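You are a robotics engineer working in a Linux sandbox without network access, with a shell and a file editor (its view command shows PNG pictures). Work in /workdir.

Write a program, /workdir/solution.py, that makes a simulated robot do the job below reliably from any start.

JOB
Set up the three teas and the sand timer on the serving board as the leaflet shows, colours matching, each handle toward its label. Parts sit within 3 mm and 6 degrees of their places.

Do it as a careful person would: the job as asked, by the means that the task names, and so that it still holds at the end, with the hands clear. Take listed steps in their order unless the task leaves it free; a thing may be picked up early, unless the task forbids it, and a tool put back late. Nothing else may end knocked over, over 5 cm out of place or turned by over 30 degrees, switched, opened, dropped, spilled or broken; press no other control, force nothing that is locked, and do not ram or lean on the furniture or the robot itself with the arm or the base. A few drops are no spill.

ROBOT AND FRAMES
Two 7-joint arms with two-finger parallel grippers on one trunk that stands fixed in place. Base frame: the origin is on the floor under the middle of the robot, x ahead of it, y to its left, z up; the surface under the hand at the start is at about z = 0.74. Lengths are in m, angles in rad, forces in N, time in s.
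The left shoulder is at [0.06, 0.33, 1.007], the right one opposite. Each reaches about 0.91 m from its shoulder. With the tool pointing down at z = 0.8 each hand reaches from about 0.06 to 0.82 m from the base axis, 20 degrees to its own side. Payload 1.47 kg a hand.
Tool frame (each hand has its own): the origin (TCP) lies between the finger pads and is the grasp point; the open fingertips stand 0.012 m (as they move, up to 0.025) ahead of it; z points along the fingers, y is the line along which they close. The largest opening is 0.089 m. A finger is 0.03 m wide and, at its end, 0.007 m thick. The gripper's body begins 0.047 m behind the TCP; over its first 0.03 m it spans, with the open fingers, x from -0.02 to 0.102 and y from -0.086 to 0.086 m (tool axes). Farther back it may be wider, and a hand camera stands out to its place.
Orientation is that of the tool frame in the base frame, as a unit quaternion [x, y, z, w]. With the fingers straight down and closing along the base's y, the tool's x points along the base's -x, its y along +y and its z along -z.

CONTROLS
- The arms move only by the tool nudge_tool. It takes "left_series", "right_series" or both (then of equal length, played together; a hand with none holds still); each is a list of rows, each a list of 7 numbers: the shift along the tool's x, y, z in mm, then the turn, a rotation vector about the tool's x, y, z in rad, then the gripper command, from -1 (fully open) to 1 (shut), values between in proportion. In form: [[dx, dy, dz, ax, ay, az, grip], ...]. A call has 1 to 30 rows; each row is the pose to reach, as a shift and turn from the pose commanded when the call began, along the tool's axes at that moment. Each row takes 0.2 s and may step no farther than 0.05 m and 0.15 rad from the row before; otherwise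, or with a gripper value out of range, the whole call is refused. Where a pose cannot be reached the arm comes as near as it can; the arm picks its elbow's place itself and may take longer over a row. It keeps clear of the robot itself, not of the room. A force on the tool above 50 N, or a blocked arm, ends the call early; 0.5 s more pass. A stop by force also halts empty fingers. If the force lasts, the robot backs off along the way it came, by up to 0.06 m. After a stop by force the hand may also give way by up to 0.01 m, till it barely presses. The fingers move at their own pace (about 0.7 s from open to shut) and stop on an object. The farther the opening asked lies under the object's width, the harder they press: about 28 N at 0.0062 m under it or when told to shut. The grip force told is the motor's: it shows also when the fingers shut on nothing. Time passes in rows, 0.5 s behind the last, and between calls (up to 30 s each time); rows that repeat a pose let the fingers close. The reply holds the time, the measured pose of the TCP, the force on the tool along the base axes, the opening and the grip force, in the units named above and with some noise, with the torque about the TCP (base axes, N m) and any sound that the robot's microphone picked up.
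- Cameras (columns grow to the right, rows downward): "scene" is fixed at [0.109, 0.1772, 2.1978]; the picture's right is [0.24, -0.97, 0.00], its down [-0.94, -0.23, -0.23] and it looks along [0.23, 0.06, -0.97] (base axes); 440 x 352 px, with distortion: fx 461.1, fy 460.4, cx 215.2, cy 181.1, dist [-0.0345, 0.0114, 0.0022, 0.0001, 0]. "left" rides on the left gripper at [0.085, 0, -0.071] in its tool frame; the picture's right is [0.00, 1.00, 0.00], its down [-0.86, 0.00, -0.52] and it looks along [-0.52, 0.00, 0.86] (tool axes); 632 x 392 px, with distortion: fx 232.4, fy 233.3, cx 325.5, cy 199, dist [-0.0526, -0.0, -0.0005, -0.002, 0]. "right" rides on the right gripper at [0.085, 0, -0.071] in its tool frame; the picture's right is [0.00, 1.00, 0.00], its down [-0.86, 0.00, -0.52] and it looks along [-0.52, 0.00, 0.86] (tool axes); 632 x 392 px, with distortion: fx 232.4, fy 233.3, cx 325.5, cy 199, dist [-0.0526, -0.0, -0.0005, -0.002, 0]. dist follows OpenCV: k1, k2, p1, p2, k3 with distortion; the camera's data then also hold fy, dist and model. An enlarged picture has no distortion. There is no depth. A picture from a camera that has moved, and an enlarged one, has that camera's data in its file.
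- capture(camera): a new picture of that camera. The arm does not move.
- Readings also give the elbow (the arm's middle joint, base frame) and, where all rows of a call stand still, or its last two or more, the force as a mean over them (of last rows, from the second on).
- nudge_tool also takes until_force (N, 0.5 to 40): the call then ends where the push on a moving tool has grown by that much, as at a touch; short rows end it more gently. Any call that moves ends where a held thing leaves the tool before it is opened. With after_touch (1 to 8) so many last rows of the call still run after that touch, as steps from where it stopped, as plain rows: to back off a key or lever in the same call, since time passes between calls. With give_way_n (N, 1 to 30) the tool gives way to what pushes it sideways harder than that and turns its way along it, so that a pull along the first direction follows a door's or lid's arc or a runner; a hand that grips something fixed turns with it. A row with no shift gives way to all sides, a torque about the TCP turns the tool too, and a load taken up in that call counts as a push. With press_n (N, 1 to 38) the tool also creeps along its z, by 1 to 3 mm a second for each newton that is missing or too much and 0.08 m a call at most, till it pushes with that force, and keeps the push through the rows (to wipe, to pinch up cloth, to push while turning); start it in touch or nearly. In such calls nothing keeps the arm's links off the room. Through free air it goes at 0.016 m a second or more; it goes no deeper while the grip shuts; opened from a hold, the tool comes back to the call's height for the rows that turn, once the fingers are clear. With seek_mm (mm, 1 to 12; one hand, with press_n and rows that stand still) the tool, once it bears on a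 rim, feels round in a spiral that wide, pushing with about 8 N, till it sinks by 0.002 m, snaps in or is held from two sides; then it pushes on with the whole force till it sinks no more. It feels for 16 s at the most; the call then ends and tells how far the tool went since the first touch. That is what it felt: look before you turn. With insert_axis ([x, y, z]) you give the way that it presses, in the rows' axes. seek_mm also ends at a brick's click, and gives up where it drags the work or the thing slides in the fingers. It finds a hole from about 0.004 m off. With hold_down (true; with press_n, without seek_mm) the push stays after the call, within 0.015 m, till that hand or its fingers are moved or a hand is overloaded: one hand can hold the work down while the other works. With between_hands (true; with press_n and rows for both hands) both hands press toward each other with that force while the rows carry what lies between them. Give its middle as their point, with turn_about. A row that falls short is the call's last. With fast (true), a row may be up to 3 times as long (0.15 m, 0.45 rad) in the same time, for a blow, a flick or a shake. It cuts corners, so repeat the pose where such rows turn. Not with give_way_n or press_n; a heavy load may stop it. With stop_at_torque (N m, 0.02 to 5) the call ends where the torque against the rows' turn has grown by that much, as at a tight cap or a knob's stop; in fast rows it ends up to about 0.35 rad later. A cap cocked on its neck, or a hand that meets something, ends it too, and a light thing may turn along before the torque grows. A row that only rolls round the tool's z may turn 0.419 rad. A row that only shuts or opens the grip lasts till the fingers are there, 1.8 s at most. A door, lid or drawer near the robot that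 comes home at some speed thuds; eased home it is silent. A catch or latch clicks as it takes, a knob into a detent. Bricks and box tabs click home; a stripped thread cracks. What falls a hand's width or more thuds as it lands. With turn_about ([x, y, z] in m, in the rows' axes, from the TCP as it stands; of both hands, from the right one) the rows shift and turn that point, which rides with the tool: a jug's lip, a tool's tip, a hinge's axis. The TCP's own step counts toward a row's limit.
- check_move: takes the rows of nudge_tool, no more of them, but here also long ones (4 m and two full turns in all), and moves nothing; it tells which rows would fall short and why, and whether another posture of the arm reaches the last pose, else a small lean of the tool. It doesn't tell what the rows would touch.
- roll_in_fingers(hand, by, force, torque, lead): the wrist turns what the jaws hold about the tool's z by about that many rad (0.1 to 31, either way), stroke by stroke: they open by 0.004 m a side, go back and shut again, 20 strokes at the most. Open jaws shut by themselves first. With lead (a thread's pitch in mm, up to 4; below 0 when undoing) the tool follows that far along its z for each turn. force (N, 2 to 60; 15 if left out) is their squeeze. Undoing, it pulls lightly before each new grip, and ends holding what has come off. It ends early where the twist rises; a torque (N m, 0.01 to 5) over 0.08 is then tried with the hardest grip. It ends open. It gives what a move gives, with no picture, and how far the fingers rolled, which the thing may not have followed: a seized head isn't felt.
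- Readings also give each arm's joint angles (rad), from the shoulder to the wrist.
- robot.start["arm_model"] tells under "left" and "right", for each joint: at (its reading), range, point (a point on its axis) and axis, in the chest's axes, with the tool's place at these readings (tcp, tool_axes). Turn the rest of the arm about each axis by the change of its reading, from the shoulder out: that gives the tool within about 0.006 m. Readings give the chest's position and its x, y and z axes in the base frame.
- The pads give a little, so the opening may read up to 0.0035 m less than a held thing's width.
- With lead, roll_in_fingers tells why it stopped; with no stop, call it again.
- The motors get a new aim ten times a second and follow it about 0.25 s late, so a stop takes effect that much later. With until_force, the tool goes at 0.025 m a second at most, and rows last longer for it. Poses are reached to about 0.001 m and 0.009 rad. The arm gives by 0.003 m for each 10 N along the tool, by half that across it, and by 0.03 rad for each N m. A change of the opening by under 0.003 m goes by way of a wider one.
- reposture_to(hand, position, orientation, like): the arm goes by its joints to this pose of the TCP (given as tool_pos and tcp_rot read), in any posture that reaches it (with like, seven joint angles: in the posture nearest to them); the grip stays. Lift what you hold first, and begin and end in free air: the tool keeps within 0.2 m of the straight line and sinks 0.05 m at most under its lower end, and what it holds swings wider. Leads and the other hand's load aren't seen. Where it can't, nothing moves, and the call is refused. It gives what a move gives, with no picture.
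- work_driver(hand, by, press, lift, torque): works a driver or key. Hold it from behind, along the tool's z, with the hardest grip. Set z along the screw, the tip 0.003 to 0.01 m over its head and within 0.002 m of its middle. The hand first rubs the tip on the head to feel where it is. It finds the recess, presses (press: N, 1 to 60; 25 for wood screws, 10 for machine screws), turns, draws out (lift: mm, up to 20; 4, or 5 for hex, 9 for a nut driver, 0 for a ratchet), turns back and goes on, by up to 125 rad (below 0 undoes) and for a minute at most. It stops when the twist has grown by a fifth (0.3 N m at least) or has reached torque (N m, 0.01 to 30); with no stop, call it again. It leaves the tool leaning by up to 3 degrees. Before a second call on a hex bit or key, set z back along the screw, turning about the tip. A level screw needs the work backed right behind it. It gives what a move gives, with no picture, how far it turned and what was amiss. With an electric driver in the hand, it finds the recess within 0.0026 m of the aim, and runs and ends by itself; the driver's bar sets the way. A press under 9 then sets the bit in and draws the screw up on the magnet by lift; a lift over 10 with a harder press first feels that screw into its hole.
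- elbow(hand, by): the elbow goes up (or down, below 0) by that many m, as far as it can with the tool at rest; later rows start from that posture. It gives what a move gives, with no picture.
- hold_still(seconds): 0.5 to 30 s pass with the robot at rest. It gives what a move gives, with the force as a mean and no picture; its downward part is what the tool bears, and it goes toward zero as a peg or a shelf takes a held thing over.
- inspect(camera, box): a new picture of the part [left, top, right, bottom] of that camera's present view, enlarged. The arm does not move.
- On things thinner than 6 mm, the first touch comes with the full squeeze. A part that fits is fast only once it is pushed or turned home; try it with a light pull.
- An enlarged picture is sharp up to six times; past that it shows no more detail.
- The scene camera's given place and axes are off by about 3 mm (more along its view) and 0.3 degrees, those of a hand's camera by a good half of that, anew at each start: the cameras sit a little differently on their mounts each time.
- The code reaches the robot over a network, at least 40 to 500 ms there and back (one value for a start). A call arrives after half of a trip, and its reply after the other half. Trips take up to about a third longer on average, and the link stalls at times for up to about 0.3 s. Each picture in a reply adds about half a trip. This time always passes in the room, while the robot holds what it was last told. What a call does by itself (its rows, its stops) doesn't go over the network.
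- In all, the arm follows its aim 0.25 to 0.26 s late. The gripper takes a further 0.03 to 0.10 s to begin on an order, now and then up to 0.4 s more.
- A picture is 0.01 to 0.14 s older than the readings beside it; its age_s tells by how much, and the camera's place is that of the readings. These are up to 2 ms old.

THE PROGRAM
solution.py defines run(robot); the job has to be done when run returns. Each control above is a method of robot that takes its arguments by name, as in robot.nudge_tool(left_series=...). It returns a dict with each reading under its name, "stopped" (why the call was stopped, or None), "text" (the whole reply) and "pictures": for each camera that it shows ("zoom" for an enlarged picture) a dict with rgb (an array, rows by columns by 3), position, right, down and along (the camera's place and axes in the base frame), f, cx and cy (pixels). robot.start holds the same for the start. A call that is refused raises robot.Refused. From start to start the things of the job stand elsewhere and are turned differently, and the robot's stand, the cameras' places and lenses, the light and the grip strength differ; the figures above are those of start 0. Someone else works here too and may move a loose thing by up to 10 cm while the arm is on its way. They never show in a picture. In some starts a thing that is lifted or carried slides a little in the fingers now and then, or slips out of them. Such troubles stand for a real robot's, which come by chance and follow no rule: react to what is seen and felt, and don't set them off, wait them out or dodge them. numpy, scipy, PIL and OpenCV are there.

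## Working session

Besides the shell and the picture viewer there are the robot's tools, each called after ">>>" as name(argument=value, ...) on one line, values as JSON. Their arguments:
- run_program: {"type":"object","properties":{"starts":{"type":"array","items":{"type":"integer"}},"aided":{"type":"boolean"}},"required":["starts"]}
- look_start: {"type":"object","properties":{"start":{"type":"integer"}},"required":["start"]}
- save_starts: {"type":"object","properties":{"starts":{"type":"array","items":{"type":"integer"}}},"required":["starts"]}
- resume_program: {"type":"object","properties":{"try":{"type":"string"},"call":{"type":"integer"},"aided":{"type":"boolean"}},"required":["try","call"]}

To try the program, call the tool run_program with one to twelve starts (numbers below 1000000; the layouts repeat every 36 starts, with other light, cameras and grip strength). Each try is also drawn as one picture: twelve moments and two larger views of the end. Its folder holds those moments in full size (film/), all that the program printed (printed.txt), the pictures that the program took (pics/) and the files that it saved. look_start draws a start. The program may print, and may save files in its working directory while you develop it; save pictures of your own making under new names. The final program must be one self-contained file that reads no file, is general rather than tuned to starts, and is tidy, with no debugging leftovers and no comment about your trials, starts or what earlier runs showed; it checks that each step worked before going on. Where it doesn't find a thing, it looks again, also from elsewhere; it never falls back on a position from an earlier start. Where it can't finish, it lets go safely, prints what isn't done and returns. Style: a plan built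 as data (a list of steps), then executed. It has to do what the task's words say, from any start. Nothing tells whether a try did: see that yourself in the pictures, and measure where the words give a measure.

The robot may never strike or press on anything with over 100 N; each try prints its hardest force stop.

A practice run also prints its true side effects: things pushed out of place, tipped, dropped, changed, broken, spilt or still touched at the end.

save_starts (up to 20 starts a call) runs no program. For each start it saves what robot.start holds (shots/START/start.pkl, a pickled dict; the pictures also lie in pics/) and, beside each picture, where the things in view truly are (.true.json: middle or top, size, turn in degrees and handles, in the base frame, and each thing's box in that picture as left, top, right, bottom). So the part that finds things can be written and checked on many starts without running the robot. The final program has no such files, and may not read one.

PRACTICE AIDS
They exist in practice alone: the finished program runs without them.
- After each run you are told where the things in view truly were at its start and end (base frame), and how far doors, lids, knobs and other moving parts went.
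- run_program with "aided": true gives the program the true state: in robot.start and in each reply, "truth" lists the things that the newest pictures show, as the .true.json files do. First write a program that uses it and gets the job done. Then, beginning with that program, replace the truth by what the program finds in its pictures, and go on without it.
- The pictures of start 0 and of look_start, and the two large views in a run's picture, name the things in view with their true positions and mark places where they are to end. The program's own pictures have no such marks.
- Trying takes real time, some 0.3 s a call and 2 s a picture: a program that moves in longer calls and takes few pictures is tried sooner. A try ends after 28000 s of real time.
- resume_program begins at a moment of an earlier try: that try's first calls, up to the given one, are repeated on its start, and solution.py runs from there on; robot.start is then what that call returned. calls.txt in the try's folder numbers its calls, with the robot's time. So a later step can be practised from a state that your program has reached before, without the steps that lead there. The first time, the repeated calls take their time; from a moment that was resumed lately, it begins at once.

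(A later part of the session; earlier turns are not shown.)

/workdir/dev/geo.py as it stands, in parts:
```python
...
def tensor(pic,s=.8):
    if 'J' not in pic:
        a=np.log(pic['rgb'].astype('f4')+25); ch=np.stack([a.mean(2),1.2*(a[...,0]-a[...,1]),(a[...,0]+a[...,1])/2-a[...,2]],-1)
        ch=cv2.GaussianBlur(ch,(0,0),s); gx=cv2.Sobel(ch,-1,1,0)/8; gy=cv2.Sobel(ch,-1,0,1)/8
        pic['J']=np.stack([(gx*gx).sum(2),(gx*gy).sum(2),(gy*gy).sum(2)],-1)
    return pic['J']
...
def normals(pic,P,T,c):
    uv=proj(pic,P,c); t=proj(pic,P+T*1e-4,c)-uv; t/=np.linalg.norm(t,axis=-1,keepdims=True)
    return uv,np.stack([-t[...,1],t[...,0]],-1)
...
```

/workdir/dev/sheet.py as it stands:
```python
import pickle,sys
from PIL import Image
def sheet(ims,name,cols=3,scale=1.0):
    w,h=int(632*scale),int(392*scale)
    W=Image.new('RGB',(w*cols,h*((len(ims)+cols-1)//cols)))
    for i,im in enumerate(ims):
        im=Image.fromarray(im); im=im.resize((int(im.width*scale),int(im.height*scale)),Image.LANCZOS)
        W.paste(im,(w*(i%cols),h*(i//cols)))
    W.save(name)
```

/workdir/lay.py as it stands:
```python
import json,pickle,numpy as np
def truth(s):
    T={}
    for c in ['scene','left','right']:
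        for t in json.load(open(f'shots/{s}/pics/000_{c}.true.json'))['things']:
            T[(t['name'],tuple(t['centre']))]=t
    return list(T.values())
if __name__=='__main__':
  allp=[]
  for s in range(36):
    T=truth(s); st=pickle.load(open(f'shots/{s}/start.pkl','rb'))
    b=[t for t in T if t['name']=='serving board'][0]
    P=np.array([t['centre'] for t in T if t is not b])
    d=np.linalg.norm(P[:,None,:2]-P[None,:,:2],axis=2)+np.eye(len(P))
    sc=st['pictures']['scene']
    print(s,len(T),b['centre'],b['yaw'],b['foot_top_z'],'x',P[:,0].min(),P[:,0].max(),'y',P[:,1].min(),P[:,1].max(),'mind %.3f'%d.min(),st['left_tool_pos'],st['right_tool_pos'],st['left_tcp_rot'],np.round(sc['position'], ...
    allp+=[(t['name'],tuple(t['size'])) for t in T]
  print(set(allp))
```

>>> run_program(starts=[6,9,12,13,21,23,25,29,32,33,34,35], aided=true)

```text
start 6: the program ran to its end; ended at 33 s after 22 calls; force stops 0; side effects: none; picture: runs/008_start6/film.png
truly, at the start (base frame, m): serving board middle [0.656, 0.065, 0.75], turned 68.0 degrees; glass holder middle [0.798, 0.34, 0.772], turned 65.0 degrees; tea glass middle [0.506, 0.437, 0.789], turned -81.0 degrees; black strainer middle [0.395, -0.066, 0.769], turned -99.0 degrees; black strainer lid middle [0.441, 0.224, 0.753], turned 90.0 degrees; glass holder middle [0.61, 0.458, 0.772], turned -54.0 degrees; tea glass middle [0.792, -0.251, 0.789], turned -71.0 degrees; green strainer middle [0.424, 0.31, 0.769], turned -67.0 degrees; green strainer lid middle [0.453, 0.147, 0.753], turned -69.0 degrees; glass holder middle [0.559, -0.382, 0.772], turned -71.0 degrees; tea glass middle [0.625, -0.276, 0.789], turned 38.0 degrees; pink strainer middle [0.531, -0.202,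 0.769], turned -101.0 degrees; pink strainer lid middle [0.457, 0.054, 0.753], turned 74.0 degrees; sand timer middle [0.407, -0.18, 0.778], turned -42.0 degrees
truly, at the end (base frame, m): serving board middle [0.656, 0.065, 0.75], turned 68.0 degrees; glass holder middle [0.798, 0.34, 0.772], turned 65.0 degrees; tea glass middle [0.506, 0.437, 0.789], turned -81.0 degrees; black strainer middle [0.395, -0.066, 0.769], turned -99.0 degrees; black strainer lid middle [0.441, 0.224, 0.753], turned 90.0 degrees; glass holder middle [0.61, 0.458, 0.772], turned -54.0 degrees; tea glass middle [0.792, -0.251, 0.789], turned -71.0 degrees; green strainer middle [0.424, 0.31, 0.769], turned -67.0 degrees; green strainer lid middle [0.453, 0.147, 0.753], turned -69.0 degrees; glass holder middle [0.559, -0.382, 0.772], turned -71.0 degrees; tea glass middle [0.625, -0.276, 0.789], turned 38.0 degrees; pink strainer middle [0.531, -0.202, 0.769], turned -101.0 degrees; pink strainer lid middle [0.457, 0.054, 0.753], turned 74.0 degrees; sand timer middle [0.407, -0.18, 0.778], turned -42.0 degrees

start 9: the program ran to its end; ended at 36 s after 22 calls; force stops 0; side effects: none; picture: runs/008_start9/film.png
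truly, at the start (base frame, m): serving board middle [0.596, 0.201, 0.75], turned -81.0 degrees; glass holder middle [0.435, 0.22, 0.772], turned 173.0 degrees; tea glass middle [0.435, 0.584, 0.789], turned -157.0 degrees; black strainer middle [0.316, 0.043, 0.769], turned 84.0 degrees; black strainer lid middle [0.507, 0.436, 0.753], turned -3.0 degrees; glass holder middle [0.829, 0.593, 0.772], turned 21.0 degrees; tea glass middle [0.487, -0.221, 0.789], turned 152.0 degrees; green strainer middle [0.676, 0.658, 0.769], turned 80.0 degrees; green strainer lid middle [0.421, 0.07, 0.753], turned 36.0 degrees; glass holder middle [0.717, -0.062, 0.772], turned 58.0 degrees; tea glass middle [0.569, -0.085, 0.789], turned 0.0 degrees; pink strainer middle [0.349, -0.133, 0.769], turned -55.0 degrees; pink strainer lid middle [0.333, 0.127, 0.753], turned 93.0 degrees; sand timer middle [0.352, 0.304, 0.778], turned 163.0 degrees; tea leaflet middle [0.84, 0.274, 0.873], turned -84.0 degrees
truly, at the end (base frame, m): serving board middle [0.596, 0.201, 0.75], turned -81.0 degrees; glass holder middle [0.435, 0.22, 0.772], turned 173.0 degrees; tea glass middle [0.435, 0.584, 0.789], turned -157.0 degrees; black strainer middle [0.316, 0.043, 0.769], turned 84.0 degrees; black strainer lid middle [0.507, 0.436, 0.753], turned -3.0 degrees; glass holder middle [0.829, 0.593, 0.772], turned 21.0 degrees; tea glass middle [0.487, -0.221, 0.789], turned 152.0 degrees; green strainer middle [0.676, 0.658, 0.769], turned 80.0 degrees; green strainer lid middle [0.421, 0.07, 0.753], turned 36.0 degrees; glass holder middle [0.717, -0.062, 0.772], turned 58.0 degrees; tea glass middle [0.569, -0.085, 0.789], turned 0.0 degrees; pink strainer middle [0.349, -0.133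, 0.769], turned -55.0 degrees; pink strainer lid middle [0.333, 0.127, 0.753], turned 93.0 degrees; sand timer middle [0.352, 0.304, 0.778], turned 163.0 degrees

start 12: the program ran to its end; ended at 35 s after 22 calls; force stops 0; side effects: none; picture: runs/008_start12/film.png
truly, at the start (base frame, m): serving board middle [0.589, 0.186, 0.75], turned -90.0 degrees; glass holder middle [0.584, 0.625, 0.772], turned 2.0 degrees; tea glass middle [0.81, 0.603, 0.789], turned 117.0 degrees; black strainer middle [0.549, -0.271, 0.769], turned -103.0 degrees; black strainer lid middle [0.745, 0.465, 0.753], turned -99.0 degrees; glass holder middle [0.438, 0.566, 0.772], turned 102.0 degrees; tea glass middle [0.756, -0.11, 0.789], turned 62.0 degrees; green strainer middle [0.436, 0.338, 0.769], turned 90.0 degrees; green strainer lid middle [0.411, 0.052, 0.753], turned -52.0 degrees; glass holder middle [0.561, -0.139, 0.772], turned -2.0 degrees; tea glass middle [0.445, -0.144, 0.789], turned -174.0 degrees; pink strainer middle [0.454, 0.21, 0.769], turned 3.0 degrees; pink strainer lid middle [0.583, 0.507, 0.753], turned 12.0 degrees; sand timer middle [0.476, -0.057, 0.778], turned 176.0 degrees
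truly, at the end (base frame, m): serving board middle [0.589, 0.186, 0.75], turned -90.0 degrees; glass holder middle [0.584, 0.625, 0.772], turned 2.0 degrees; tea glass middle [0.81, 0.603, 0.789], turned 117.0 degrees; black strainer middle [0.549, -0.271, 0.769], turned -103.0 degrees; black strainer lid middle [0.745, 0.465, 0.753], turned -99.0 degrees; glass holder middle [0.438, 0.566, 0.772], turned 102.0 degrees; tea glass middle [0.756, -0.11, 0.789], turned 62.0 degrees; green strainer middle [0.436, 0.338, 0.769], turned 90.0 degrees; green strainer lid middle [0.411, 0.052, 0.753], turned -52.0 degrees; glass holder middle [0.561, -0.139, 0.772], turned -2.0 degrees; tea glass middle [0.445, -0.144, 0.789], turned -174.0 degrees; pink strainer middle [0.454, 0.21, 0.769], turned 3.0 degrees; pink strainer lid middle [0.583, 0.507, 0.753], turned 12.0 degrees; sand timer middle [0.476, -0.057, 0.778], turned 176.0 degrees

start 13: the program ran to its end; ended at 41 s after 22 calls; force stops 0; side effects: none; picture: runs/008_start13/film.png
truly, at the start (base frame, m): serving board middle [0.557, 0.111, 0.75], turned -83.0 degrees; glass holder middle [0.474, 0.382, 0.772], turned 178.0 degrees; tea glass middle [0.689, 0.496, 0.789], turned 33.0 degrees; black strainer middle [0.348, -0.25, 0.769], turned -78.0 degrees; black strainer lid middle [0.406, 0.159, 0.753], turned -86.0 degrees; glass holder middle [0.499, 0.541, 0.772], turned -25.0 degrees; tea glass middle [0.687, -0.313, 0.789], turned -119.0 degrees; green strainer middle [0.338, 0.386, 0.769], turned -119.0 degrees; green strainer lid middle [0.321, 0.04, 0.753], turned -145.0 degrees; glass holder middle [0.666, -0.185, 0.772], turned -143.0 degrees; tea glass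 middle [0.44, -0.131, 0.789], turned 109.0 degrees; pink strainer middle [0.506, -0.271, 0.769], turned -159.0 degrees; pink strainer lid middle [0.342, 0.263, 0.753], turned -112.0 degrees; sand timer middle [0.419, -0.398, 0.778], turned 109.0 degrees; tea leaflet middle [0.783, 0.171, 0.873], turned -96.0 degrees
truly, at the end (base frame, m): serving board middle [0.557, 0.111, 0.75], turned -83.0 degrees; glass holder middle [0.474, 0.382, 0.772], turned 178.0 degrees; tea glass middle [0.689, 0.496, 0.789], turned 33.0 degrees; black strainer middle [0.348, -0.25, 0.769], turned -78.0 degrees; black strainer lid middle [0.406, 0.159, 0.753], turned -86.0 degrees; glass holder middle [0.499, 0.541, 0.772], turned -25.0 degrees; tea glass middle [0.687, -0.313, 0.789], turned -119.0 degrees; green strainer middle [0.338, 0.386, 0.769], turned -119.0 degrees; green strainer lid middle [0.321, 0.04, 0.753], turned -145.0 degrees; glass holder middle [0.666, -0.185, 0.772], turned -143.0 degrees; tea glass middle [0.44, -0.131, 0.789], turned 109.0 degrees; pink strainer middle [0.506, -0.271, 0.769], turned -159.0 degrees; pink strainer lid middle [0.342, 0.263, 0.753], turned -112.0 degrees; sand timer middle [0.419, -0.398, 0.778], turned 109.0 degrees

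start 21: the program ran to its end; ended at 37 s after 22 calls; force stops 0; side effects: none; picture: runs/008_start21/film.png
truly, at the start (base frame, m): serving board middle [0.494, 0.183, 0.75], turned -90.0 degrees; glass holder middle [0.65, 0.219, 0.772], turned 162.0 degrees; tea glass middle [0.61, 0.466, 0.789], turned -84.0 degrees; black strainer middle [0.63, 0.02, 0.769], turned -143.0 degrees; black strainer lid middle [0.318, 0.31, 0.753], turned -113.0 degrees; glass holder middle [0.402, 0.552, 0.772], turned 90.0 degrees; tea glass middle [0.456, -0.139, 0.789], turned -33.0 degrees; green strainer middle [0.429, 0.442, 0.769], turned -11.0 degrees; green strainer lid middle [0.314, 0.068, 0.753], turned 5.0 degrees; glass holder middle [0.589, -0.092, 0.772], turned 89.0 degrees; tea glass middle [0.497, -0.287, 0.789], turned 110.0 degrees; pink strainer middle [0.36, -0.066, 0.769], turned 88.0 degrees; pink strainer lid middle [0.352, 0.17, 0.753], turned -127.0 degrees; sand timer middle [0.709, -0.19, 0.778], turned 179.0 degrees; tea leaflet middle [0.814, 0.167, 0.873], turned -87.0 degrees
truly, at the end (base frame, m): serving board middle [0.494, 0.183, 0.75], turned -90.0 degrees; glass holder middle [0.65, 0.219, 0.772], turned 162.0 degrees; tea glass middle [0.61, 0.466, 0.789], turned -84.0 degrees; black strainer middle [0.63, 0.02, 0.769], turned -143.0 degrees; black strainer lid middle [0.318, 0.31, 0.753], turned -113.0 degrees; glass holder middle [0.402, 0.552, 0.772], turned 90.0 degrees; tea glass middle [0.456, -0.139, 0.789], turned -33.0 degrees; green strainer middle [0.429, 0.442, 0.769], turned -11.0 degrees; green strainer lid middle [0.314, 0.068, 0.753], turned 5.0 degrees; glass holder middle [0.589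, -0.092, 0.772], turned 89.0 degrees; tea glass middle [0.497, -0.287, 0.789], turned 110.0 degrees; pink strainer middle [0.36, -0.066, 0.769], turned 88.0 degrees; pink strainer lid middle [0.352, 0.17, 0.753], turned -127.0 degrees; sand timer middle [0.709, -0.19, 0.778], turned 179.0 degrees

start 23: the program ran to its end; ended at 37 s after 22 calls; force stops 0; side effects: none; picture: runs/008_start23/film.png
truly, at the start (base frame, m): serving board middle [0.655, 0.05, 0.75], turned -90.0 degrees; glass holder middle [0.85, 0.336, 0.772], turned 154.0 degrees; tea glass middle [0.693, 0.343, 0.789], turned 49.0 degrees; black strainer middle [0.572, -0.219, 0.769], turned 51.0 degrees; black strainer lid middle [0.401, -0.001, 0.753], turned 149.0 degrees; glass holder middle [0.531, 0.514, 0.772], turned 1.0 degrees; tea glass middle [0.785, 0.023, 0.789], turned -148.0 degrees; green strainer middle [0.505, 0.264, 0.769], turned 126.0 degrees; green strainer lid middle [0.519, 0.03, 0.753], turned 53.0 degrees; glass holder middle [0.712, -0.328, 0.772], turned -19.0 degrees; tea glass middle [0.613, -0.433, 0.789], turned -109.0 degrees; pink strainer middle [0.472, -0.196, 0.769], turned 45.0 degrees; pink strainer lid middle [0.463, 0.167, 0.753], turned 49.0 degrees; sand timer middle [0.784, -0.166, 0.778], turned -173.0 degrees
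truly, at the end (base frame, m): serving board middle [0.655, 0.05, 0.75], turned -90.0 degrees; glass holder middle [0.85, 0.336, 0.772], turned 154.0 degrees; tea glass middle [0.693, 0.343, 0.789], turned 49.0 degrees; black strainer middle [0.572, -0.219, 0.769], turned 51.0 degrees; black strainer lid middle [0.401, -0.001, 0.753], turned 149.0 degrees; glass holder middle [0.531, 0.514, 0.772], turned 1.0 degrees; tea glass middle [0.785, 0.023, 0.789], turned -148.0 degrees; green strainer middle [0.505, 0.264, 0.769], turned 126.0 degrees; green strainer lid middle [0.519, 0.03, 0.753], turned 53.0 degrees; glass holder middle [0.712, -0.328, 0.772], turned -19.0 degrees; tea glass middle [0.613, -0.433, 0.789], turned -109.0 degrees; pink strainer middle [0.472, -0.196, 0.769], turned 45.0 degrees; pink strainer lid middle [0.463, 0.167, 0.753], turned 49.0 degrees; sand timer middle [0.784, -0.166, 0.778], turned -173.0 degrees

start 25: the program ran to its end; ended at 38 s after 22 calls; force stops 0; side effects: none; picture: runs/008_start25/film.png
truly, at the start (base frame, m): serving board middle [0.63, 0.038, 0.75], turned 95.0 degrees; glass holder middle [0.398, 0.296, 0.772], turned 97.0 degrees; tea glass middle [0.446, 0.376, 0.789], turned 0.0 degrees; black strainer middle [0.413, -0.235, 0.769], turned 57.0 degrees; black strainer lid middle [0.535, 0.283, 0.753], turned 139.0 degrees; glass holder middle [0.682, 0.37, 0.772], turned 46.0 degrees; tea glass middle [0.65, -0.272, 0.789], turned 161.0 degrees; green strainer middle [0.596, 0.494, 0.769], turned 11.0 degrees; green strainer lid middle [0.428, 0.147, 0.753], turned -92.0 degrees; glass holder middle [0.544, -0.204, 0.772], turned 88.0 degrees; tea glass middle [0.545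, -0.322, 0.789], turned 63.0 degrees; pink strainer middle [0.49, -0.111, 0.769], turned 28.0 degrees; pink strainer lid middle [0.495, -0.009, 0.753], turned 100.0 degrees; sand timer middle [0.396, 0.064, 0.778], turned 166.0 degrees
truly, at the end (base frame, m): serving board middle [0.63, 0.038, 0.75], turned 95.0 degrees; glass holder middle [0.398, 0.296, 0.772], turned 97.0 degrees; tea glass middle [0.446, 0.376, 0.789], turned 0.0 degrees; black strainer middle [0.413, -0.235, 0.769], turned 57.0 degrees; black strainer lid middle [0.535, 0.283, 0.753], turned 139.0 degrees; glass holder middle [0.682, 0.37, 0.772], turned 46.0 degrees; tea glass middle [0.65, -0.272, 0.789], turned 161.0 degrees; green strainer middle [0.596, 0.494, 0.769], turned 11.0 degrees; green strainer lid middle [0.428, 0.147, 0.753], turned -92.0 degrees; glass holder middle [0.544, -0.204, 0.772], turned 88.0 degrees; tea glass middle [0.545, -0.322, 0.789], turned 63.0 degrees; pink strainer middle [0.49, -0.111, 0.769], turned 28.0 degrees; pink strainer lid middle [0.495, -0.009, 0.753], turned 100.0 degrees; sand timer middle [0.396, 0.064, 0.778], turned 166.0 degrees

start 29: the program ran to its end; ended at 36 s after 22 calls; force stops 0; side effects: none; picture: runs/008_start29/film.png
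truly, at the start (base frame, m): serving board middle [0.537, 0.113, 0.75], turned -84.0 degrees; glass holder middle [0.366, 0.21, 0.772], turned 178.0 degrees; tea glass middle [0.608, 0.427, 0.789], turned 137.0 degrees; black strainer middle [0.404, -0.328, 0.769], turned 20.0 degrees; black strainer lid middle [0.321, 0.415, 0.753], turned -80.0 degrees; glass holder middle [0.479, 0.507, 0.772], turned 2.0 degrees; tea glass middle [0.402, -0.038, 0.789], turned 3.0 degrees; green strainer middle [0.415, 0.379, 0.769], turned -88.0 degrees; green strainer lid middle [0.308, 0.092, 0.753], turned -6.0 degrees; glass holder middle [0.521, -0.286, 0.772], turned -25.0 degrees; tea glass middle [0.429, -0.16, 0.789], turned -171.0 degrees; pink strainer middle [0.566, -0.143, 0.769], turned 33.0 degrees; pink strainer lid middle [0.283, 0.331, 0.753], turned 47.0 degrees; sand timer middle [0.272, -0.025, 0.778], turned 5.0 degrees; tea leaflet middle [0.774, 0.105, 0.873], turned -83.0 degrees
truly, at the end (base frame, m): serving board middle [0.537, 0.113, 0.75], turned -84.0 degrees; glass holder middle [0.366, 0.21, 0.772], turned 178.0 degrees; tea glass middle [0.608, 0.427, 0.789], turned 137.0 degrees; black strainer middle [0.404, -0.328, 0.769], turned 20.0 degrees; black strainer lid middle [0.321, 0.415, 0.753], turned -80.0 degrees; glass holder middle [0.479, 0.507, 0.772], turned 2.0 degrees; tea glass middle [0.402, -0.038, 0.789], turned 3.0 degrees; green strainer middle [0.415, 0.379, 0.769], turned -88.0 degrees; green strainer lid middle [0.308, 0.092, 0.753], turned -6.0 degrees; glass holder middle [0.521, -0.286, 0.772], turned -25.0 degrees; tea glass middle [0.429, -0.16, 0.789], turned -171.0 degrees; pink strainer middle [0.566, -0.143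, 0.769], turned 33.0 degrees; pink strainer lid middle [0.283, 0.331, 0.753], turned 47.0 degrees; sand timer middle [0.272, -0.025, 0.778], turned 5.0 degrees

start 32: the program ran to its end; ended at 29 s after 22 calls; force stops 0; side effects: none; picture: runs/008_start32/film.png
truly, at the start (base frame, m): serving board middle [0.564, 0.265, 0.75], turned -82.0 degrees; glass holder middle [0.708, 0.508, 0.772], turned 103.0 degrees; tea glass middle [0.864, 0.473, 0.789], turned 134.0 degrees; black strainer middle [0.689, -0.012, 0.769], turned -36.0 degrees; black strainer lid middle [0.481, 0.557, 0.753], turned 51.0 degrees; glass holder middle [0.754, 0.315, 0.772], turned 1.0 degrees; tea glass middle [0.72, 0.196, 0.789], turned 118.0 degrees; green strainer middle [0.653, 0.612, 0.769], turned 153.0 degrees; green strainer lid middle [0.406, 0.412, 0.753], turned -43.0 degrees; glass holder middle [0.744, -0.194, 0.772], turned 72.0 degrees; tea glass middle [0.453, 0.012, 0.789], turned -21.0 degrees; pink strainer middle [0.492, -0.227, 0.769], turned -44.0 degrees; pink strainer lid middle [0.376, 0.237, 0.753], turned -145.0 degrees; sand timer middle [0.461, -0.071, 0.778], turned 164.0 degrees
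truly, at the end (base frame, m): serving board middle [0.564, 0.265, 0.75], turned -82.0 degrees; glass holder middle [0.708, 0.508, 0.772], turned 103.0 degrees; tea glass middle [0.864, 0.473, 0.789], turned 134.0 degrees; black strainer middle [0.689, -0.012, 0.769], turned -36.0 degrees; black strainer lid middle [0.481, 0.557, 0.753], turned 51.0 degrees; glass holder middle [0.754, 0.315, 0.772], turned 1.0 degrees; tea glass middle [0.72, 0.196, 0.789], turned 118.0 degrees; green strainer middle [0.653, 0.612, 0.769], turned 153.0 degrees; green strainer lid middle [0.406, 0.412, 0.753], turned -43.0 degrees; glass holder middle [0.744, -0.194, 0.772], turned 72.0 degrees; tea glass middle [0.453, 0.012, 0.789], turned -21.0 degrees; pink strainer middle [0.492, -0.227, 0.769], turned -44.0 degrees; pink strainer lid middle [0.376, 0.237, 0.753], turned -145.0 degrees; sand timer middle [0.461, -0.071, 0.778], turned 164.0 degrees

start 33: the program ran to its end; ended at 32 s after 22 calls; force stops 0; side effects: none; picture: runs/008_start33/film.png
truly, at the start (base frame, m): serving board middle [0.716, 0.286, 0.75], turned -91.0 degrees; glass holder middle [0.83, 0.634, 0.772], turned 114.0 degrees; tea glass middle [0.663, 0.556, 0.789], turned -83.0 degrees; black strainer middle [0.715, -0.171, 0.769], turned -98.0 degrees; black strainer lid middle [0.443, 0.5, 0.753], turned 126.0 degrees; glass holder middle [0.526, 0.637, 0.772], turned 34.0 degrees; tea glass middle [0.467, -0.138, 0.789], turned -113.0 degrees; green strainer middle [0.922, 0.491, 0.769], turned -135.0 degrees; green strainer lid middle [0.577, 0.382, 0.753], turned 156.0 degrees; glass holder middle [0.825, -0.082, 0.772], turned -77.0 degrees; tea glass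 middle [0.689, 0.034, 0.789], turned -33.0 degrees; pink strainer middle [0.511, 0.117, 0.769], turned -72.0 degrees; pink strainer lid middle [0.493, 0.244, 0.753], turned -5.0 degrees; sand timer middle [0.576, -0.06, 0.778], turned 15.0 degrees
truly, at the end (base frame, m): serving board middle [0.716, 0.286, 0.75], turned -91.0 degrees; glass holder middle [0.83, 0.634, 0.772], turned 114.0 degrees; tea glass middle [0.663, 0.556, 0.789], turned -83.0 degrees; black strainer middle [0.715, -0.171, 0.769], turned -98.0 degrees; black strainer lid middle [0.443, 0.5, 0.753], turned 126.0 degrees; glass holder middle [0.526, 0.637, 0.772], turned 34.0 degrees; tea glass middle [0.467, -0.138, 0.789], turned -113.0 degrees; green strainer middle [0.922, 0.491, 0.769], turned -135.0 degrees; green strainer lid middle [0.577, 0.382, 0.753], turned 156.0 degrees; glass holder middle [0.825, -0.082, 0.772], turned -77.0 degrees; tea glass middle [0.689, 0.034, 0.789], turned -33.0 degrees; pink strainer middle [0.511, 0.117, 0.769], turned -72.0 degrees; pink strainer lid middle [0.493, 0.244, 0.753], turned -5.0 degrees; sand timer middle [0.576, -0.06, 0.778], turned 15.0 degrees

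start 34: the program ran to its end; ended at 33 s after 22 calls; force stops 0; side effects: none; picture: runs/008_start34/film.png
truly, at the start (base frame, m): serving board middle [0.63, 0.079, 0.75], turned 87.0 degrees; glass holder middle [0.766, 0.426, 0.772], turned 19.0 degrees; tea glass middle [0.594, 0.34, 0.789], turned -23.0 degrees; black strainer middle [0.466, 0.008, 0.769], turned -171.0 degrees; black strainer lid middle [0.467, 0.209, 0.753], turned -140.0 degrees; glass holder middle [0.626, 0.452, 0.772], turned -16.0 degrees; tea glass middle [0.494, -0.185, 0.789], turned -100.0 degrees; green strainer middle [0.484, 0.546, 0.769], turned -22.0 degrees; green strainer lid middle [0.46, 0.347, 0.753], turned 89.0 degrees; glass holder middle [0.606, -0.235, 0.772], turned -55.0 degrees; tea glass middle [0.381, -0.189, 0.789], turned -176.0 degrees; pink strainer middle [0.377, 0.13, 0.769], turned 165.0 degrees; pink strainer lid middle [0.357, -0.089, 0.753], turned -60.0 degrees; sand timer middle [0.496, -0.408, 0.778], turned -72.0 degrees; tea leaflet middle [0.825, 0.127, 0.873], turned -91.0 degrees
truly, at the end (base frame, m): serving board middle [0.63, 0.079, 0.75], turned 87.0 degrees; glass holder middle [0.766, 0.426, 0.772], turned 19.0 degrees; tea glass middle [0.594, 0.34, 0.789], turned -23.0 degrees; black strainer middle [0.466, 0.008, 0.769], turned -171.0 degrees; black strainer lid middle [0.467, 0.209, 0.753], turned -140.0 degrees; glass holder middle [0.626, 0.452, 0.772], turned -16.0 degrees; tea glass middle [0.494, -0.185, 0.789], turned -100.0 degrees; green strainer middle [0.484, 0.546, 0.769], turned -22.0 degrees; green strainer lid middle [0.46, 0.347, 0.753], turned 89.0 degrees; glass holder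 middle [0.606, -0.235, 0.772], turned -55.0 degrees; tea glass middle [0.381, -0.189, 0.789], turned -176.0 degrees; pink strainer middle [0.377, 0.13, 0.769], turned 165.0 degrees; pink strainer lid middle [0.357, -0.089, 0.753], turned -60.0 degrees; sand timer middle [0.496, -0.408, 0.778], turned -72.0 degrees

start 35: the program ran to its end; ended at 32 s after 22 calls; force stops 0; side effects: none; picture: runs/008_start35/film.png
truly, at the start (base frame, m): serving board middle [0.587, 0.118, 0.75], turned -103.0 degrees; glass holder middle [0.546, 0.541, 0.772], turned -14.0 degrees; tea glass middle [0.438, 0.484, 0.789], turned 91.0 degrees; black strainer middle [0.502, -0.279, 0.769], turned 162.0 degrees; black strainer lid middle [0.399, 0.332, 0.753], turned -12.0 degrees; glass holder middle [0.667, 0.416, 0.772], turned 55.0 degrees; tea glass middle [0.493, -0.129, 0.789], turned -67.0 degrees; green strainer middle [0.5, 0.366, 0.769], turned -39.0 degrees; green strainer lid middle [0.397, -0.034, 0.753], turned 72.0 degrees; glass holder middle [0.546, -0.393, 0.772], turned 75.0 degrees; tea glass middle [0.644, -0.204, 0.789], turned 143.0 degrees; pink strainer middle [0.417, 0.078, 0.769], turned -71.0 degrees; pink strainer lid middle [0.298, 0.203, 0.753], turned 150.0 degrees; sand timer middle [0.333, -0.123, 0.778], turned 6.0 degrees; tea leaflet middle [0.843, 0.064, 0.873], turned -89.0 degrees
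truly, at the end (base frame, m): serving board middle [0.587, 0.118, 0.75], turned -103.0 degrees; glass holder middle [0.546, 0.541, 0.772], turned -14.0 degrees; tea glass middle [0.438, 0.484, 0.789], turned 91.0 degrees; black strainer middle [0.502, -0.279, 0.769], turned 162.0 degrees; black strainer lid middle [0.399, 0.332, 0.753], turned -12.0 degrees; glass holder middle [0.667, 0.416, 0.772], turned 55.0 degrees; tea glass middle [0.493, -0.129, 0.789], turned -67.0 degrees; green strainer middle [0.5, 0.366, 0.769], turned -39.0 degrees; green strainer lid middle [0.397, -0.034, 0.753], turned 72.0 degrees; glass holder middle [0.546, -0.393, 0.772], turned 75.0 degrees; tea glass middle [0.644, -0.204, 0.789], turned 143.0 degrees; pink strainer middle [0.417, 0.078, 0.769], turned -71.0 degrees; pink strainer lid middle [0.298, 0.203, 0.753], turned 150.0 degrees; sand timer middle [0.333, -0.123, 0.778], turned 6.0 degrees
```

```bash
cd /workdir; mkdir -p src
cat > src/10_geometry.py <<'E'
"""Sets up three teas and a sand timer on the serving board, in the leaflet's order.

The hand cameras find every thing by fitting its outline to the edges in their pictures. Each step
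of the plan takes one part, measures how it hangs in the fingers, sets it on its seat by touch and
looks whether it sits right. Lengths are in metres, except in the tables marked as millimetres.
"""
import itertools
from dataclasses import dataclass

import cv2
import numpy as np
from scipy.ndimage import maximum_filter
from scipy.spatial.transform import Rotation

MM = 1e-3
DEG = np.pi / 180
EX, EY, EZ = np.eye(3)
TABLE_Z = 0.74


# ---------------------------------------------------------------- frames

def frame(position=(0, 0, 0), turn=(0, 0, 0)):
    """A 4 x 4 pose from a position and a rotation vector."""
    pose = np.eye(4)
    pose[:3, :3] = Rotation.from_rotvec(turn).as_matrix()
    pose[:3, 3] = position
    return pose


def upright(position, yaw=0.0):
    return frame(position, EZ * yaw)


def apply(pose, points):
    return np.asarray(points) @ pose[:3, :3].T + pose[:3, 3]


def inverse(pose):
    return np.linalg.inv(pose)


def shifted(pose, shift):
    return frame(shift) @ pose


def displaced(pose, twist, pivot):
    """The pose shifted by twist[:3] and turned by twist[3:] about a pivot."""
    return frame(pivot + twist[:3], twist[3:]) @ shifted(pose, -pivot)


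def turn_of(pose):
    return Rotation.from_matrix(pose[:3, :3]).as_rotvec()


def yaw_of(pose):
    return np.arctan2(pose[1, 0] - pose[0, 1], pose[0, 0] + pose[1, 1])


def lean_of(pose):
    return np.arccos(np.clip(pose[2, 2], -1, 1))


def wrap(angle):
    return (angle + np.pi) % (2 * np.pi) - np.pi


def norm(vectors):
    return np.linalg.norm(vectors, axis=-1)


def unit(vectors):
    return vectors / np.maximum(norm(vectors), 1e-12)[..., None]


def slide(direction, extent):
    """A freedom of a fit: a shift of up to that extent along a direction."""
    return np.r_[direction, 0, 0, 0] * extent


def swivel(axis, extent):
    """A freedom of a fit: a turn of up to that angle about an axis."""
    return np.r_[0, 0, 0, axis] * extent


def on_plane(extent):
    return [slide(EX, extent), slide(EY, extent)]


# ---------------------------------------------------------------- shapes

def circle(radius, height, count=48, centre=(0, 0)):
    """Points on a level circle and their tangents, as rows of six numbers."""
    angle = np.arange(count) * 2 * np.pi / count
    cos, sin, zero = np.cos(angle), np.sin(angle), np.zeros(count)
    return np.c_[centre[0] + radius * cos, centre[1] + radius * sin, height + zero, -sin, cos, zero]


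def polyline(corners, spacing):
    """Points along straight pieces and their tangents, as rows of six numbers."""
    rows = []
    for start, end in itertools.pairwise(np.asarray(corners, float)):
        count = max(1, round(norm(end - start) / spacing))
        share = (np.arange(count)[:, None] + 0.5) / count
        rows.append(np.c_[start + share * (end - start), np.tile(unit(end - start), (count, 1))])
    return np.vstack(rows)


class RoundShape:
    """A turned part with its foot at the origin; all arguments are (radius, height) in mm.

    hull is its profile, rims are the circles that show as edges, flanks the cones whose silhouette
    shows, and handle is the middle line of a tube on the side of -y.
    """
    TUBE = 2.7 * MM

    def __init__(self, hull, rims, flanks=(), handle=()):
        self.hull = np.array(hull) * MM
        self.radius, self.height = self.hull.max(axis=0)
        self.rims = np.vstack([circle(r * MM, z * MM, 48 if r > 10 else 20) for r, z in rims])
        self.flanks = np.array(flanks) * MM
        self.handle = polyline([(0, -r * MM, z * MM) for r, z in handle], 3 * MM) if handle else None

    def edges(self, eye):
        rows = [self.rims]
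        for (r0, z0), (r1, z1) in self.flanks:
            cos = np.interp(0, [0, 1], [r0, r1]) + (r1 - r0) / (z1 - z0) * (eye[2] - z0)
            cos /= max(norm(eye[:2]), 1e-6)
            if abs(cos) < 0.95:
                for angle in np.arctan2(eye[1], eye[0]) + np.array([-1, 1]) * np.arccos(cos):
                    out = np.array([np.cos(angle), np.sin(angle), 0])
                    rows.append(polyline([out * r0 + EZ * z0, out * r1 + EZ * z1], 4 * MM))
        return np.vstack(rows)

    def handle_edges(self, eye):
        middle, tangents = self.handle[:, :3], self.handle[:, 3:]
        across = np.cross(tangents, unit(eye - middle))
        seen = norm(across) > 0.3
        return np.vstack([np.c_[middle + side * self.TUBE * unit(across), tangents][seen]
                          for side in (-1, 1)])

    def hides(self, points, eye):
        """Which points (in the part's frame) the part covers from that eye."""
        ray = unit(eye - points)
        nearest = ((EZ * self.height / 2 - points) * ray).sum(axis=1)
        along = np.maximum(nearest - 0.06, 0)[:, None] + np.arange(1, 120, 1.5) * MM
        probe = points[:, None] + ray[:, None] * along[..., None]
        wall = np.interp(probe[..., 2], self.hull[:, 1], self.hull[:, 0], left=0, right=0)
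        return (norm(probe[..., :2]) < wall - 0.5 * MM).any(axis=1)


class FlatShape:
    """A thing whose edges are the same from every side."""
    handle = None
    height = 0.0

    def __init__(self, *rows):
        self.rows = np.vstack(rows)

    def edges(self, eye):
        return self.rows

    def hides(self, points, eye):
        return np.zeros(len(points), bool)


def rectangle(half_x, half_y, height):
    return [(i * half_x, j * half_y, height) for i, j in ((-1, -1), (1, -1), (1, 1), (-1, 1), (-1, -1))]


BOARD_HALF = np.array([180, 70]) * MM
BOARD_FLOOR, BOARD_TOP = 12 * MM, 20 * MM
TEA_RINGS = np.array([(-125, 16), (-30, 16), (65, 16)]) * MM
TIMER_RING = np.array([143, 16]) * MM
LABEL_Y = -49 * MM
LEAFLET_HALF, LEAFLET_DEPTH, LEAFLET_HEIGHT = 210 * MM, 185 * MM, 265 * MM

SHAPES = {
    "holder": RoundShape(
        hull=[(30, 0), (30, 3), (23, 9), (23, 12), (29, 16), (29, 62), (29.8, 64)],
        rims=[(29.8, 63.8), (28.4, 63.8), (30, 2)], flanks=[((29, 18), (29, 60))],
        handle=[(31, 54.5), (45, 60.5), (56, 53), (57, 38), (44, 26), (31, 23.5)]),
    "glass": RoundShape(
        hull=[(24, 0), (25, 2), (29, 98)],
        rims=[(29, 98), (26.6, 98)], flanks=[((25.3, 8), (28.6, 90))]),
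    "strainer": RoundShape(
        hull=[(20.5, 0), (25, 46), (30, 46.5), (30, 48.5), (26, 48.6), (26, 59)],
        rims=[(25.8, 58.8), (22, 58.8), (29.8, 48)], flanks=[((20.8, 3), (25, 44))]),
    "lid": RoundShape(
        hull=[(21, 0), (21, 6.9), (27, 7), (27, 10), (7, 13), (7, 27)],
        rims=[(27, 10), (7, 26.3)], flanks=[((7, 15), (7, 25))]),
    "timer": RoundShape(
        hull=[(16, 0), (16, 6), (11, 6.1), (11, 69.9), (16, 70), (16, 76)],
        rims=[(16, 75.5), (16, 5.5)]),
    "board": FlatShape(
        polyline(rectangle(*BOARD_HALF, BOARD_TOP), 8 * MM),
        *[circle(r * MM, z * MM, centre=ring) for ring in TEA_RINGS for r, z in ((35, 18.7), (31, 17.3))],
        *[circle(r * MM, z * MM, 32, TIMER_RING) for r, z in ((20.8, 20.3), (16.8, 19.3))]),
    "leaflet": FlatShape(
        polyline([(-LEAFLET_HALF, LEAFLET_DEPTH, LEAFLET_HEIGHT), (-LEAFLET_HALF, 0, 0.003),
                  (LEAFLET_HALF, 0, 0.003), (LEAFLET_HALF, LEAFLET_DEPTH, LEAFLET_HEIGHT),
                  (-LEAFLET_HALF, LEAFLET_DEPTH, LEAFLET_HEIGHT)], 12 * MM)),
}


@dataclass(eq=False)
class Thing:
    kind: str
    pose: np.ndarray
    colour: str | None = None

    @property
    def shape(self):
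        return SHAPES[self.kind]

    @property
    def foot(self):
        return self.pose[:3, 3]

    @property
    def top(self):
        return apply(self.pose, EZ * self.shape.height)

    def at(self, pose):
        return Thing(self.kind, pose, self.colour)

    def hides(self, points, eye):
        local = inverse(self.pose)
        return self.shape.hides(apply(local, points), apply(local, eye))

    def __str__(self):
        return f"{self.colour} {self.kind}" if self.colour else self.kind


# ---------------------------------------------------------------- the hand

MAX_OPENING = 0.089
CAMERA_AT = np.array([0.085, 0.0, -0.071])


def fingertip(opening):
    """How far the fingertips stand ahead of the TCP."""
    return np.interp(opening, [0, 0.015, 0.04, 0.06, 0.075, 0.089], [25, 24.6, 23.3, 20.5, 17, 12]) * MM


def hand_boxes(opening):
    """The hand as boxes (low corner, high corner) in the tool frame; the finger plates come first."""
    half, tip = opening / 2 / MM, fingertip(opening) / MM
    elbow = min(half + 51, 86)
    finger = [((-16, half, tip - 41), (16, half + 9, tip)),
              ((-9, half + 9, tip - 41), (9, half + 15, tip - 8)),
              ((-16, half + 2, tip - 56), (16, half + 21, tip - 41)),
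              ((-16, half - 8, tip - 72), (16, half + 14, tip - 56)),
              ((-8, half + 14, tip - 68), (8, half + 38, tip - 53)),
              ((-8, 45, tip - 100), (8, elbow, tip - 67))]
    boxes = [box for low, high in finger
             for box in ((low, high), ((low[0], -high[1], low[2]), (high[0], -low[1], high[2])))]
    boxes += [((-21, -53, -150), (35, 53, -45)), ((-50, -18, -115), (-21, 18, -72)),
              ((35, -8, -125), (75, 8, -85)), ((68, -16, -104), (112, 16, -60))]
    return np.array(boxes) * MM
E
cat > src/20_vision.py <<'E'


# ---------------------------------------------------------------- pictures

def contrast_field(rgb, noise=None):
    """The structure tensor (xx, xy, yy) of a colour picture, relative to its local brightness."""
    red, green, blue = cv2.split(cv2.GaussianBlur(rgb, (0, 0), 0.7))
    grey = (red + green + blue) / 3
    layers = cv2.merge([grey, 1.2 * (red - green), (red + green) / 2 - blue])
    light = 8 * (cv2.GaussianBlur(grey, (0, 0), 6) + 25)[..., None]
    dx, dy = cv2.Sobel(layers, -1, 1, 0) / light, cv2.Sobel(layers, -1, 0, 1) / light
    return cv2.merge([(dx * dx).sum(axis=2), (dx * dy).sum(axis=2), (dy * dy).sum(axis=2)])


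def direction_field(tensor, noise):
    """Edge directions as doubled angles, with a length from 0 (no edge) to 1 (a clear edge)."""
    xx, xy, yy = cv2.split(tensor)
    return cv2.merge([xx - yy, 2 * xy]) / (xx + yy + np.float32(noise ** 2))[..., None]


def sample(image, pixels, method=cv2.INTER_LINEAR):
    """The picture's values at pixels of shape (rows, columns, 2)."""
    return cv2.remap(image, pixels.astype(np.float32), None, method)


class View:
    """One picture with its camera. mount corrects the camera's given place; hand is the tool's pose."""

    def __init__(self, picture, mount=np.eye(4), hand=None, opening=0.0):
        axes = np.column_stack([picture[name] for name in ("right", "down", "along")])
        self.given = frame(picture["position"], Rotation.from_matrix(axes).as_rotvec())
        self.mount, self.hand, self.opening = mount, hand, opening
        self.focus = np.array([picture["f"], picture.get("fy", picture["f"])])
        self.centre = np.array([picture["cx"], picture["cy"]])
        self.distortion = picture.get("dist", (0, 0, 0, 0, 0))
        self.rgb = picture["rgb"].astype(np.float32)
        self.size = np.array(self.rgb.shape[1::-1])
        self.tensor = contrast_field(self.rgb)
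        strength = np.sqrt(self.tensor[..., 0] + self.tensor[..., 2])
        self.noise = max(3 * float(np.percentile(strength, 35)), 0.012)
        self.directions = direction_field(self.tensor, self.noise)

    @property
    def pose(self):
        return self.given @ self.mount

    @property
    def eye(self):
        return self.pose[:3, 3]

    def project(self, points):
        local = apply(inverse(self.pose), points)
        x, y = np.moveaxis(np.clip(local[..., :2] / np.maximum(local[..., 2:], 1e-3), -2, 2), -1, 0)
        k1, k2, p1, p2, k3 = self.distortion
        if k1:
            r2 = np.minimum(x * x + y * y, 4)
            radial = 1 + r2 * (k1 + r2 * (k2 + r2 * k3))
            x, y = (x * radial + 2 * p1 * x * y + p2 * (r2 + 2 * x * x),
                    y * radial + 2 * p2 * x * y + p1 * (r2 + 2 * y * y))
        return np.stack([x, y], axis=-1) * self.focus + self.centre

    def frames(self, pixels, margin=3):
        return ((pixels > margin) & (pixels < self.size - 1 - margin)).all(axis=-1)

    def behind_hand(self, points):
        """Which points the fingers or the palm cover."""
        if self.hand is None:
            return np.zeros(len(points), bool)
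        local = inverse(self.hand)
        eye, boxes = apply(local, self.eye), hand_boxes(self.opening)[:-2]
        ray = (apply(local, points) - eye)[:, None] + 1e-9
        low, high = (boxes[:, 0] - MM - eye) / ray, (boxes[:, 1] + MM - eye) / ray
        enter, leave = np.minimum(low, high).max(axis=2), np.maximum(low, high).min(axis=2)
        return ((enter < leave) & (enter < 1) & (leave > 0)).any(axis=1)

    def shows(self, points, things=()):
        """Which points lie in the picture, covered neither by the hand nor by one of the things."""
        seen = self.frames(self.project(points))
        seen[seen] = ~self.behind_hand(points[seen])
        rays = unit(points - self.eye)
        for thing in things:
            middle = (thing.foot + thing.top) / 2 - self.eye
            near = seen & (norm(np.cross(rays, middle)) < 0.06)
            if near.any():
                seen[near] = ~thing.hides(points[near], self.eye)
        return seen

    def colours(self, points, things=()):
        points = points[self.shows(points, things)]
        return sample(self.rgb, self.project(points)[None])[0] if len(points) else np.zeros((0, 3))

    def rectified(self, corner, cell, shape, height):
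        """The picture laid on a level plane (rows along x, columns along y), and where it is valid."""
        rows, columns = np.indices(shape, dtype=np.float32)
        points = np.dstack([corner[0] + cell * rows, corner[1] + cell * columns, np.full(shape, height)])
        pixels = self.project(points)
        valid = self.frames(pixels)
        coarse = self.behind_hand(points[::4, ::4].reshape(-1, 3)).reshape(points[::4, ::4].shape[:2])
        valid &= ~np.kron(maximum_filter(coarse, 3), np.ones((4, 4), bool))[:shape[0], :shape[1]]
        return cv2.remap(self.rgb, pixels.astype(np.float32), None, cv2.INTER_LINEAR,
                         borderMode=cv2.BORDER_REPLICATE), valid


class Outline:
    """The edges that a thing should show in a view, and how they move when the thing does."""

    def __init__(self, view, thing, others=(), parts=("body",)):
        eye, shape = apply(inverse(thing.pose), view.eye), thing.shape
        rows = np.vstack([shape.edges(eye) if part == "body" else shape.handle_edges(eye) for part in parts])
        rows = rows[~shape.hides(rows[:, :3], eye)]
        points, tangents = apply(thing.pose, rows[:, :3]), rows[:, 3:] @ thing.pose[:3, :3].T
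        seen = view.shows(points, others)
        self.view, self.points, self.share = view, points[seen], seen.mean() if len(seen) else 0.0
        self.pixels = view.project(self.points)
        along = unit(view.project(self.points + 1e-4 * tangents[seen]) - self.pixels)
        self.normals = along[:, ::-1] * (-1, 1)
        self.doubled = np.c_[self.normals[:, 0] ** 2 - self.normals[:, 1] ** 2, 2 * self.normals.prod(axis=1)]

    def __len__(self):
        return len(self.points)

    def flow(self, twists, pivot):
        """Pixel shifts, of shape (twists, points, 2), that the twists give."""
        speed = twists[:, None, :3] + np.cross(twists[:, None, 3:], self.points - pivot)
        return (self.view.project(self.points + 0.01 * speed) - self.pixels) / 0.01

    def support(self, shifts=0.0, blur=0.6):
        """How clearly each point, moved by the shifts, lies on an edge of its own direction."""
        field = cv2.GaussianBlur(self.view.directions, (0, 0), blur)
        return (sample(field, (self.pixels + shifts).reshape(-1, len(self), 2)) * self.doubled).sum(axis=2)

    def offsets(self, reach):
        """The distance in pixels along each normal to the nearest clear edge, NaN where there is none."""
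        steps = np.arange(-reach, reach + 0.05, 0.1)
        pixels = self.pixels[:, None] + self.normals[:, None] * steps[:, None]
        xx, xy, yy = np.moveaxis(sample(self.view.tensor, pixels, cv2.INTER_CUBIC), -1, 0)
        nx, ny = self.normals.T[..., None]
        across = xx * nx * nx + 2 * xy * nx * ny + yy * ny * ny
        peak = (across == maximum_filter(across, (1, 7))) & (across > 0.75 * (xx + yy))
        peak &= across > (0.7 * self.view.noise) ** 2
        peak[:, [0, -1]] = False
        best = np.argmax(peak * np.abs(across) ** 0.25 * np.exp(-(steps / reach) ** 2), axis=1)
        return np.where(peak.any(axis=1), steps[best], np.nan)


def outlines(views, thing, others=(), parts=("body",)):
    found = [Outline(view, thing, others, parts) for view in views]
    return [outline for outline in found if len(outline) >= 10]


def match(views, thing, others=(), parts=("body",)):
    """How well the pictures show the thing at its pose, from 0 to 1."""
    found = outlines(views, thing, others, parts)
    return sum(o.support().sum() for o in found) / (sum(map(len, found)) + 15)


def solve_robustly(rows, offsets, prior_rows, prior_offsets):
    """The least-squares step that brings model edges onto seen edges, with little weight on strays."""
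    rows, offsets = rows[np.isfinite(offsets)], offsets[np.isfinite(offsets)]
    step = np.zeros(rows.shape[1])
    for scale in (2.0, 1.0, 0.6, 0.5, 0.5):
        weighted = rows.T / (1 + ((offsets - rows @ step) / scale) ** 2)
        step = np.linalg.solve(weighted @ rows + prior_rows.T @ prior_rows,
                               weighted @ offsets + prior_rows.T @ prior_offsets)
    return step


def search(views, thing, freedoms, others=(), parts=("body",)):
    """The thing moved, within its freedoms, to about where the pictures support it best."""
    twists, scale = np.array(freedoms), 1.0
    trials = np.random.default_rng(0).uniform(-1, 1, (min(25 * 3 ** len(twists), 1500), len(twists)))
    trials[0] = 0
    while found := outlines(views, thing, others, parts):
        flows = [outline.flow(twists * scale, thing.top) for outline in found]
        spreads = [np.sqrt((flow ** 2).sum(axis=2).mean(axis=1).max()) for flow in flows]
        score = sum(outline.support(np.tensordot(trials, flow, 1), max(0.6, spread / 9)).sum(axis=1)
                    for outline, flow, spread in zip(found, flows, spreads))
        thing = thing.at(displaced(thing.pose, trials[np.argmax(score)] @ twists * scale, thing.top))
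        if max(spreads) < 2.5:
            break
        scale *= 0.3 if len(twists) < 3 else 0.5
    return thing


def refine(views, thing, freedoms, others=(), parts=("body",)):
    """The thing moved, within its freedoms, exactly onto the edges nearby."""
    twists = np.array(freedoms)
    for reach in (2.5, 1.5, 1.2):
        found = outlines(views, thing, others, parts)
        if not found:
            break
        rows = np.vstack([(o.flow(twists, thing.top) * o.normals).sum(axis=2).T for o in found])
        offsets = np.concatenate([o.offsets(reach) for o in found])
        step = solve_robustly(rows, offsets, 3 * np.eye(len(twists)), np.zeros(len(twists)))
        thing = thing.at(displaced(thing.pose, step @ twists, thing.top))
    return thing


def fit(views, thing, freedoms, others=()):
    """The thing fitted to the pictures, and how well they show it there."""
    thing = refine(views, search(views, thing, freedoms, others), freedoms, others)
    return thing, match(views, thing, others)


def fit_handle(views, thing, others=(), span=np.pi):
    """The holder turned about its axis, by up to span, to where its handle shows, and how well."""
    def turned(angle):
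        return thing.at(thing.pose @ upright((0, 0, 0), angle))

    handle = ("handle",)
    best = turned(max(np.arange(-span, span + 1e-6, 3 * DEG), key=lambda a: match(views, turned(a), others, handle)))
    spin = [swivel(thing.pose[:3, 2], 3 * DEG)]
    best = refine(views, search(views, best, spin, others, handle), spin, others, handle)
    return best, match(views, best, others, handle)
E
cat > build.sh <<'E'
cd /workdir; cat src/*.py > solution.py
if [ -n "$1" ]; then cat dev/$1.py >> solution.py; fi
E
cat > dev/common.py <<'E'
import sys,glob,pickle,json,time
sys.path.insert(0,'/workdir')
exec(''.join(open(f).read() for f in sorted(glob.glob('/workdir/src/*.py'))))
from lay import truth
from sheet import sheet
np.set_printoptions(suppress=True,linewidth=170,precision=4)
KIND={'glass holder':'holder','tea glass':'glass','sand timer':'timer','serving board':'board','tea leaflet':'leaflet'}
def as_thing(t):
    n=t['name']; k=KIND.get(n,'lid' if 'lid' in n else 'strainer'); a=np.radians(t['yaw'])
    p=np.array([*t['centre'][:2],t['foot_top_z'][0]]); T=upright(p,a)
    if k=='holder': T=T@frame([0,.0153,0])
    if k=='leaflet': T=T@frame([0,-.0965,0])
    return Thing(k,T,n.split()[0] if k in('lid','strainer') else None)
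def true_things(s): return [as_thing(t) for t in truth(s%36)]
def logview(l,mount=np.eye(4)):
    c=l['cam']
    if c=='scene': return View(l['pic'])
    return View(l['pic'],mount,frame(l['r'][c+'_tool_pos'],Rotation.from_quat(l['r'][c+'_tcp_rot']).as_rotvec()),l['r'][c+'_width'])
def draw(view,things,others=(),s=1,gain=1.5):
    im=cv2.resize(np.clip(view.rgb*gain,0,255).astype('u1'),None,fx=s,fy=s,interpolation=cv2.INTER_CUBIC)
    for t in things:
        o=Outline(view,t,[x for x in others if x is not t],('body','handle') if t.kind=='holder' else ('body',))
        for p in o.pixels: cv2.circle(im,tuple(np.round(((p+.5)*s-.5)*16).astype(int)),10,(0,255,255),-1,cv2.LINE_AA,4)
    return im
E
cat > dev/t1.py <<'E'
from common import *
ims=[]
for s in(13,21):
    L=pickle.load(open(f'runs/008_start{s}/log.pkl','rb')); V=[logview(l) for l in L]; T=true_things(s)
    print([round(v.noise,4) for v in V])
    for t in T:
        t0=time.time(); f,sc=fit(V[:8],t,on_plane(.006)+([swivel(EZ,.02)] if t.kind in('board','leaflet') else []),[x for x in T if x is not t])
        ex=''
        if t.kind=='holder': f,hs=fit_handle(V[:8],f); ex='%.1f %.2f'%(wrap(yaw_of(f.pose)-yaw_of(t.pose))/DEG,hs)
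        print(t,np.round((f.foot-t.foot)[:2]*1000,1),'%.2f'%sc,ex,'%.2fs'%(time.time()-t0)); t.pose=f.pose
    ims+=[draw(V[i],T,T) for i in(1,2,8)]
sheet(ims,'v/a.png')
E
python3 dev/t1.py
```

```text
[0.0166, 0.0186, 0.022, 0.0197, 0.0156, 0.0156, 0.0152, 0.016, 0.0209]
board [0.2 1.2] 0.93  0.91s
holder [1.2 0.8] 0.67 -0.3 0.42 3.32s
glass [1.2 0.4] 0.76  0.32s
black strainer [-0.1  0.5] 0.79  0.30s
black lid [1.  1.8] 0.78  0.27s
holder [1.  0.1] 0.60 -0.4 0.43 3.13s
glass [-0.2  0.8] 0.83  0.32s
green strainer [1.7 0.2] 0.81  0.33s
green lid [0.8 1.9] 0.83  0.26s
holder [2.1 1.5] 0.73 0.9 0.33 2.91s
glass [-0.1  2. ] 0.79  0.17s
pink strainer [-0.4  0.2] 0.82  0.18s
pink lid [1.5 2. ] 0.82  0.15s
timer [-0.8  1.9] 0.76  0.16s
leaflet [ 1.3 -2.5] 0.56  0.21s
[0.0151, 0.0156, 0.0176, 0.0157, 0.0144, 0.0161, 0.0142, 0.0146, 0.0175]
board [ 1.6 -1.6] 0.90  0.62s
holder [ 1.2 -0.5] 0.68 -0.0 0.42 3.13s
glass [2.1 2.9] 0.78  0.22s
black strainer [ 1.7 -0.9] 0.80  0.30s
black lid [2.4 0.2] 0.75  0.23s
holder [2.8 3.4] 0.71 1.8 0.42 2.14s
glass [ 1.9 -1.2] 0.82  0.23s
green strainer [2.1 3.4] 0.86  0.27s
green lid [ 1.7 -1. ] 0.80  0.24s
holder [ 1.  -0.8] 0.70 0.6 0.50 3.06s
glass [ 2.1 -1.5] 0.80  0.25s
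pink strainer [ 1.4 -1.5] 0.83  0.28s
pink lid [ 1.9 -0.4] 0.82  0.24s
timer [ 1.8 -1.8] 0.79  0.24s
leaflet [ 2.  -1.5] 0.62  0.27s
```

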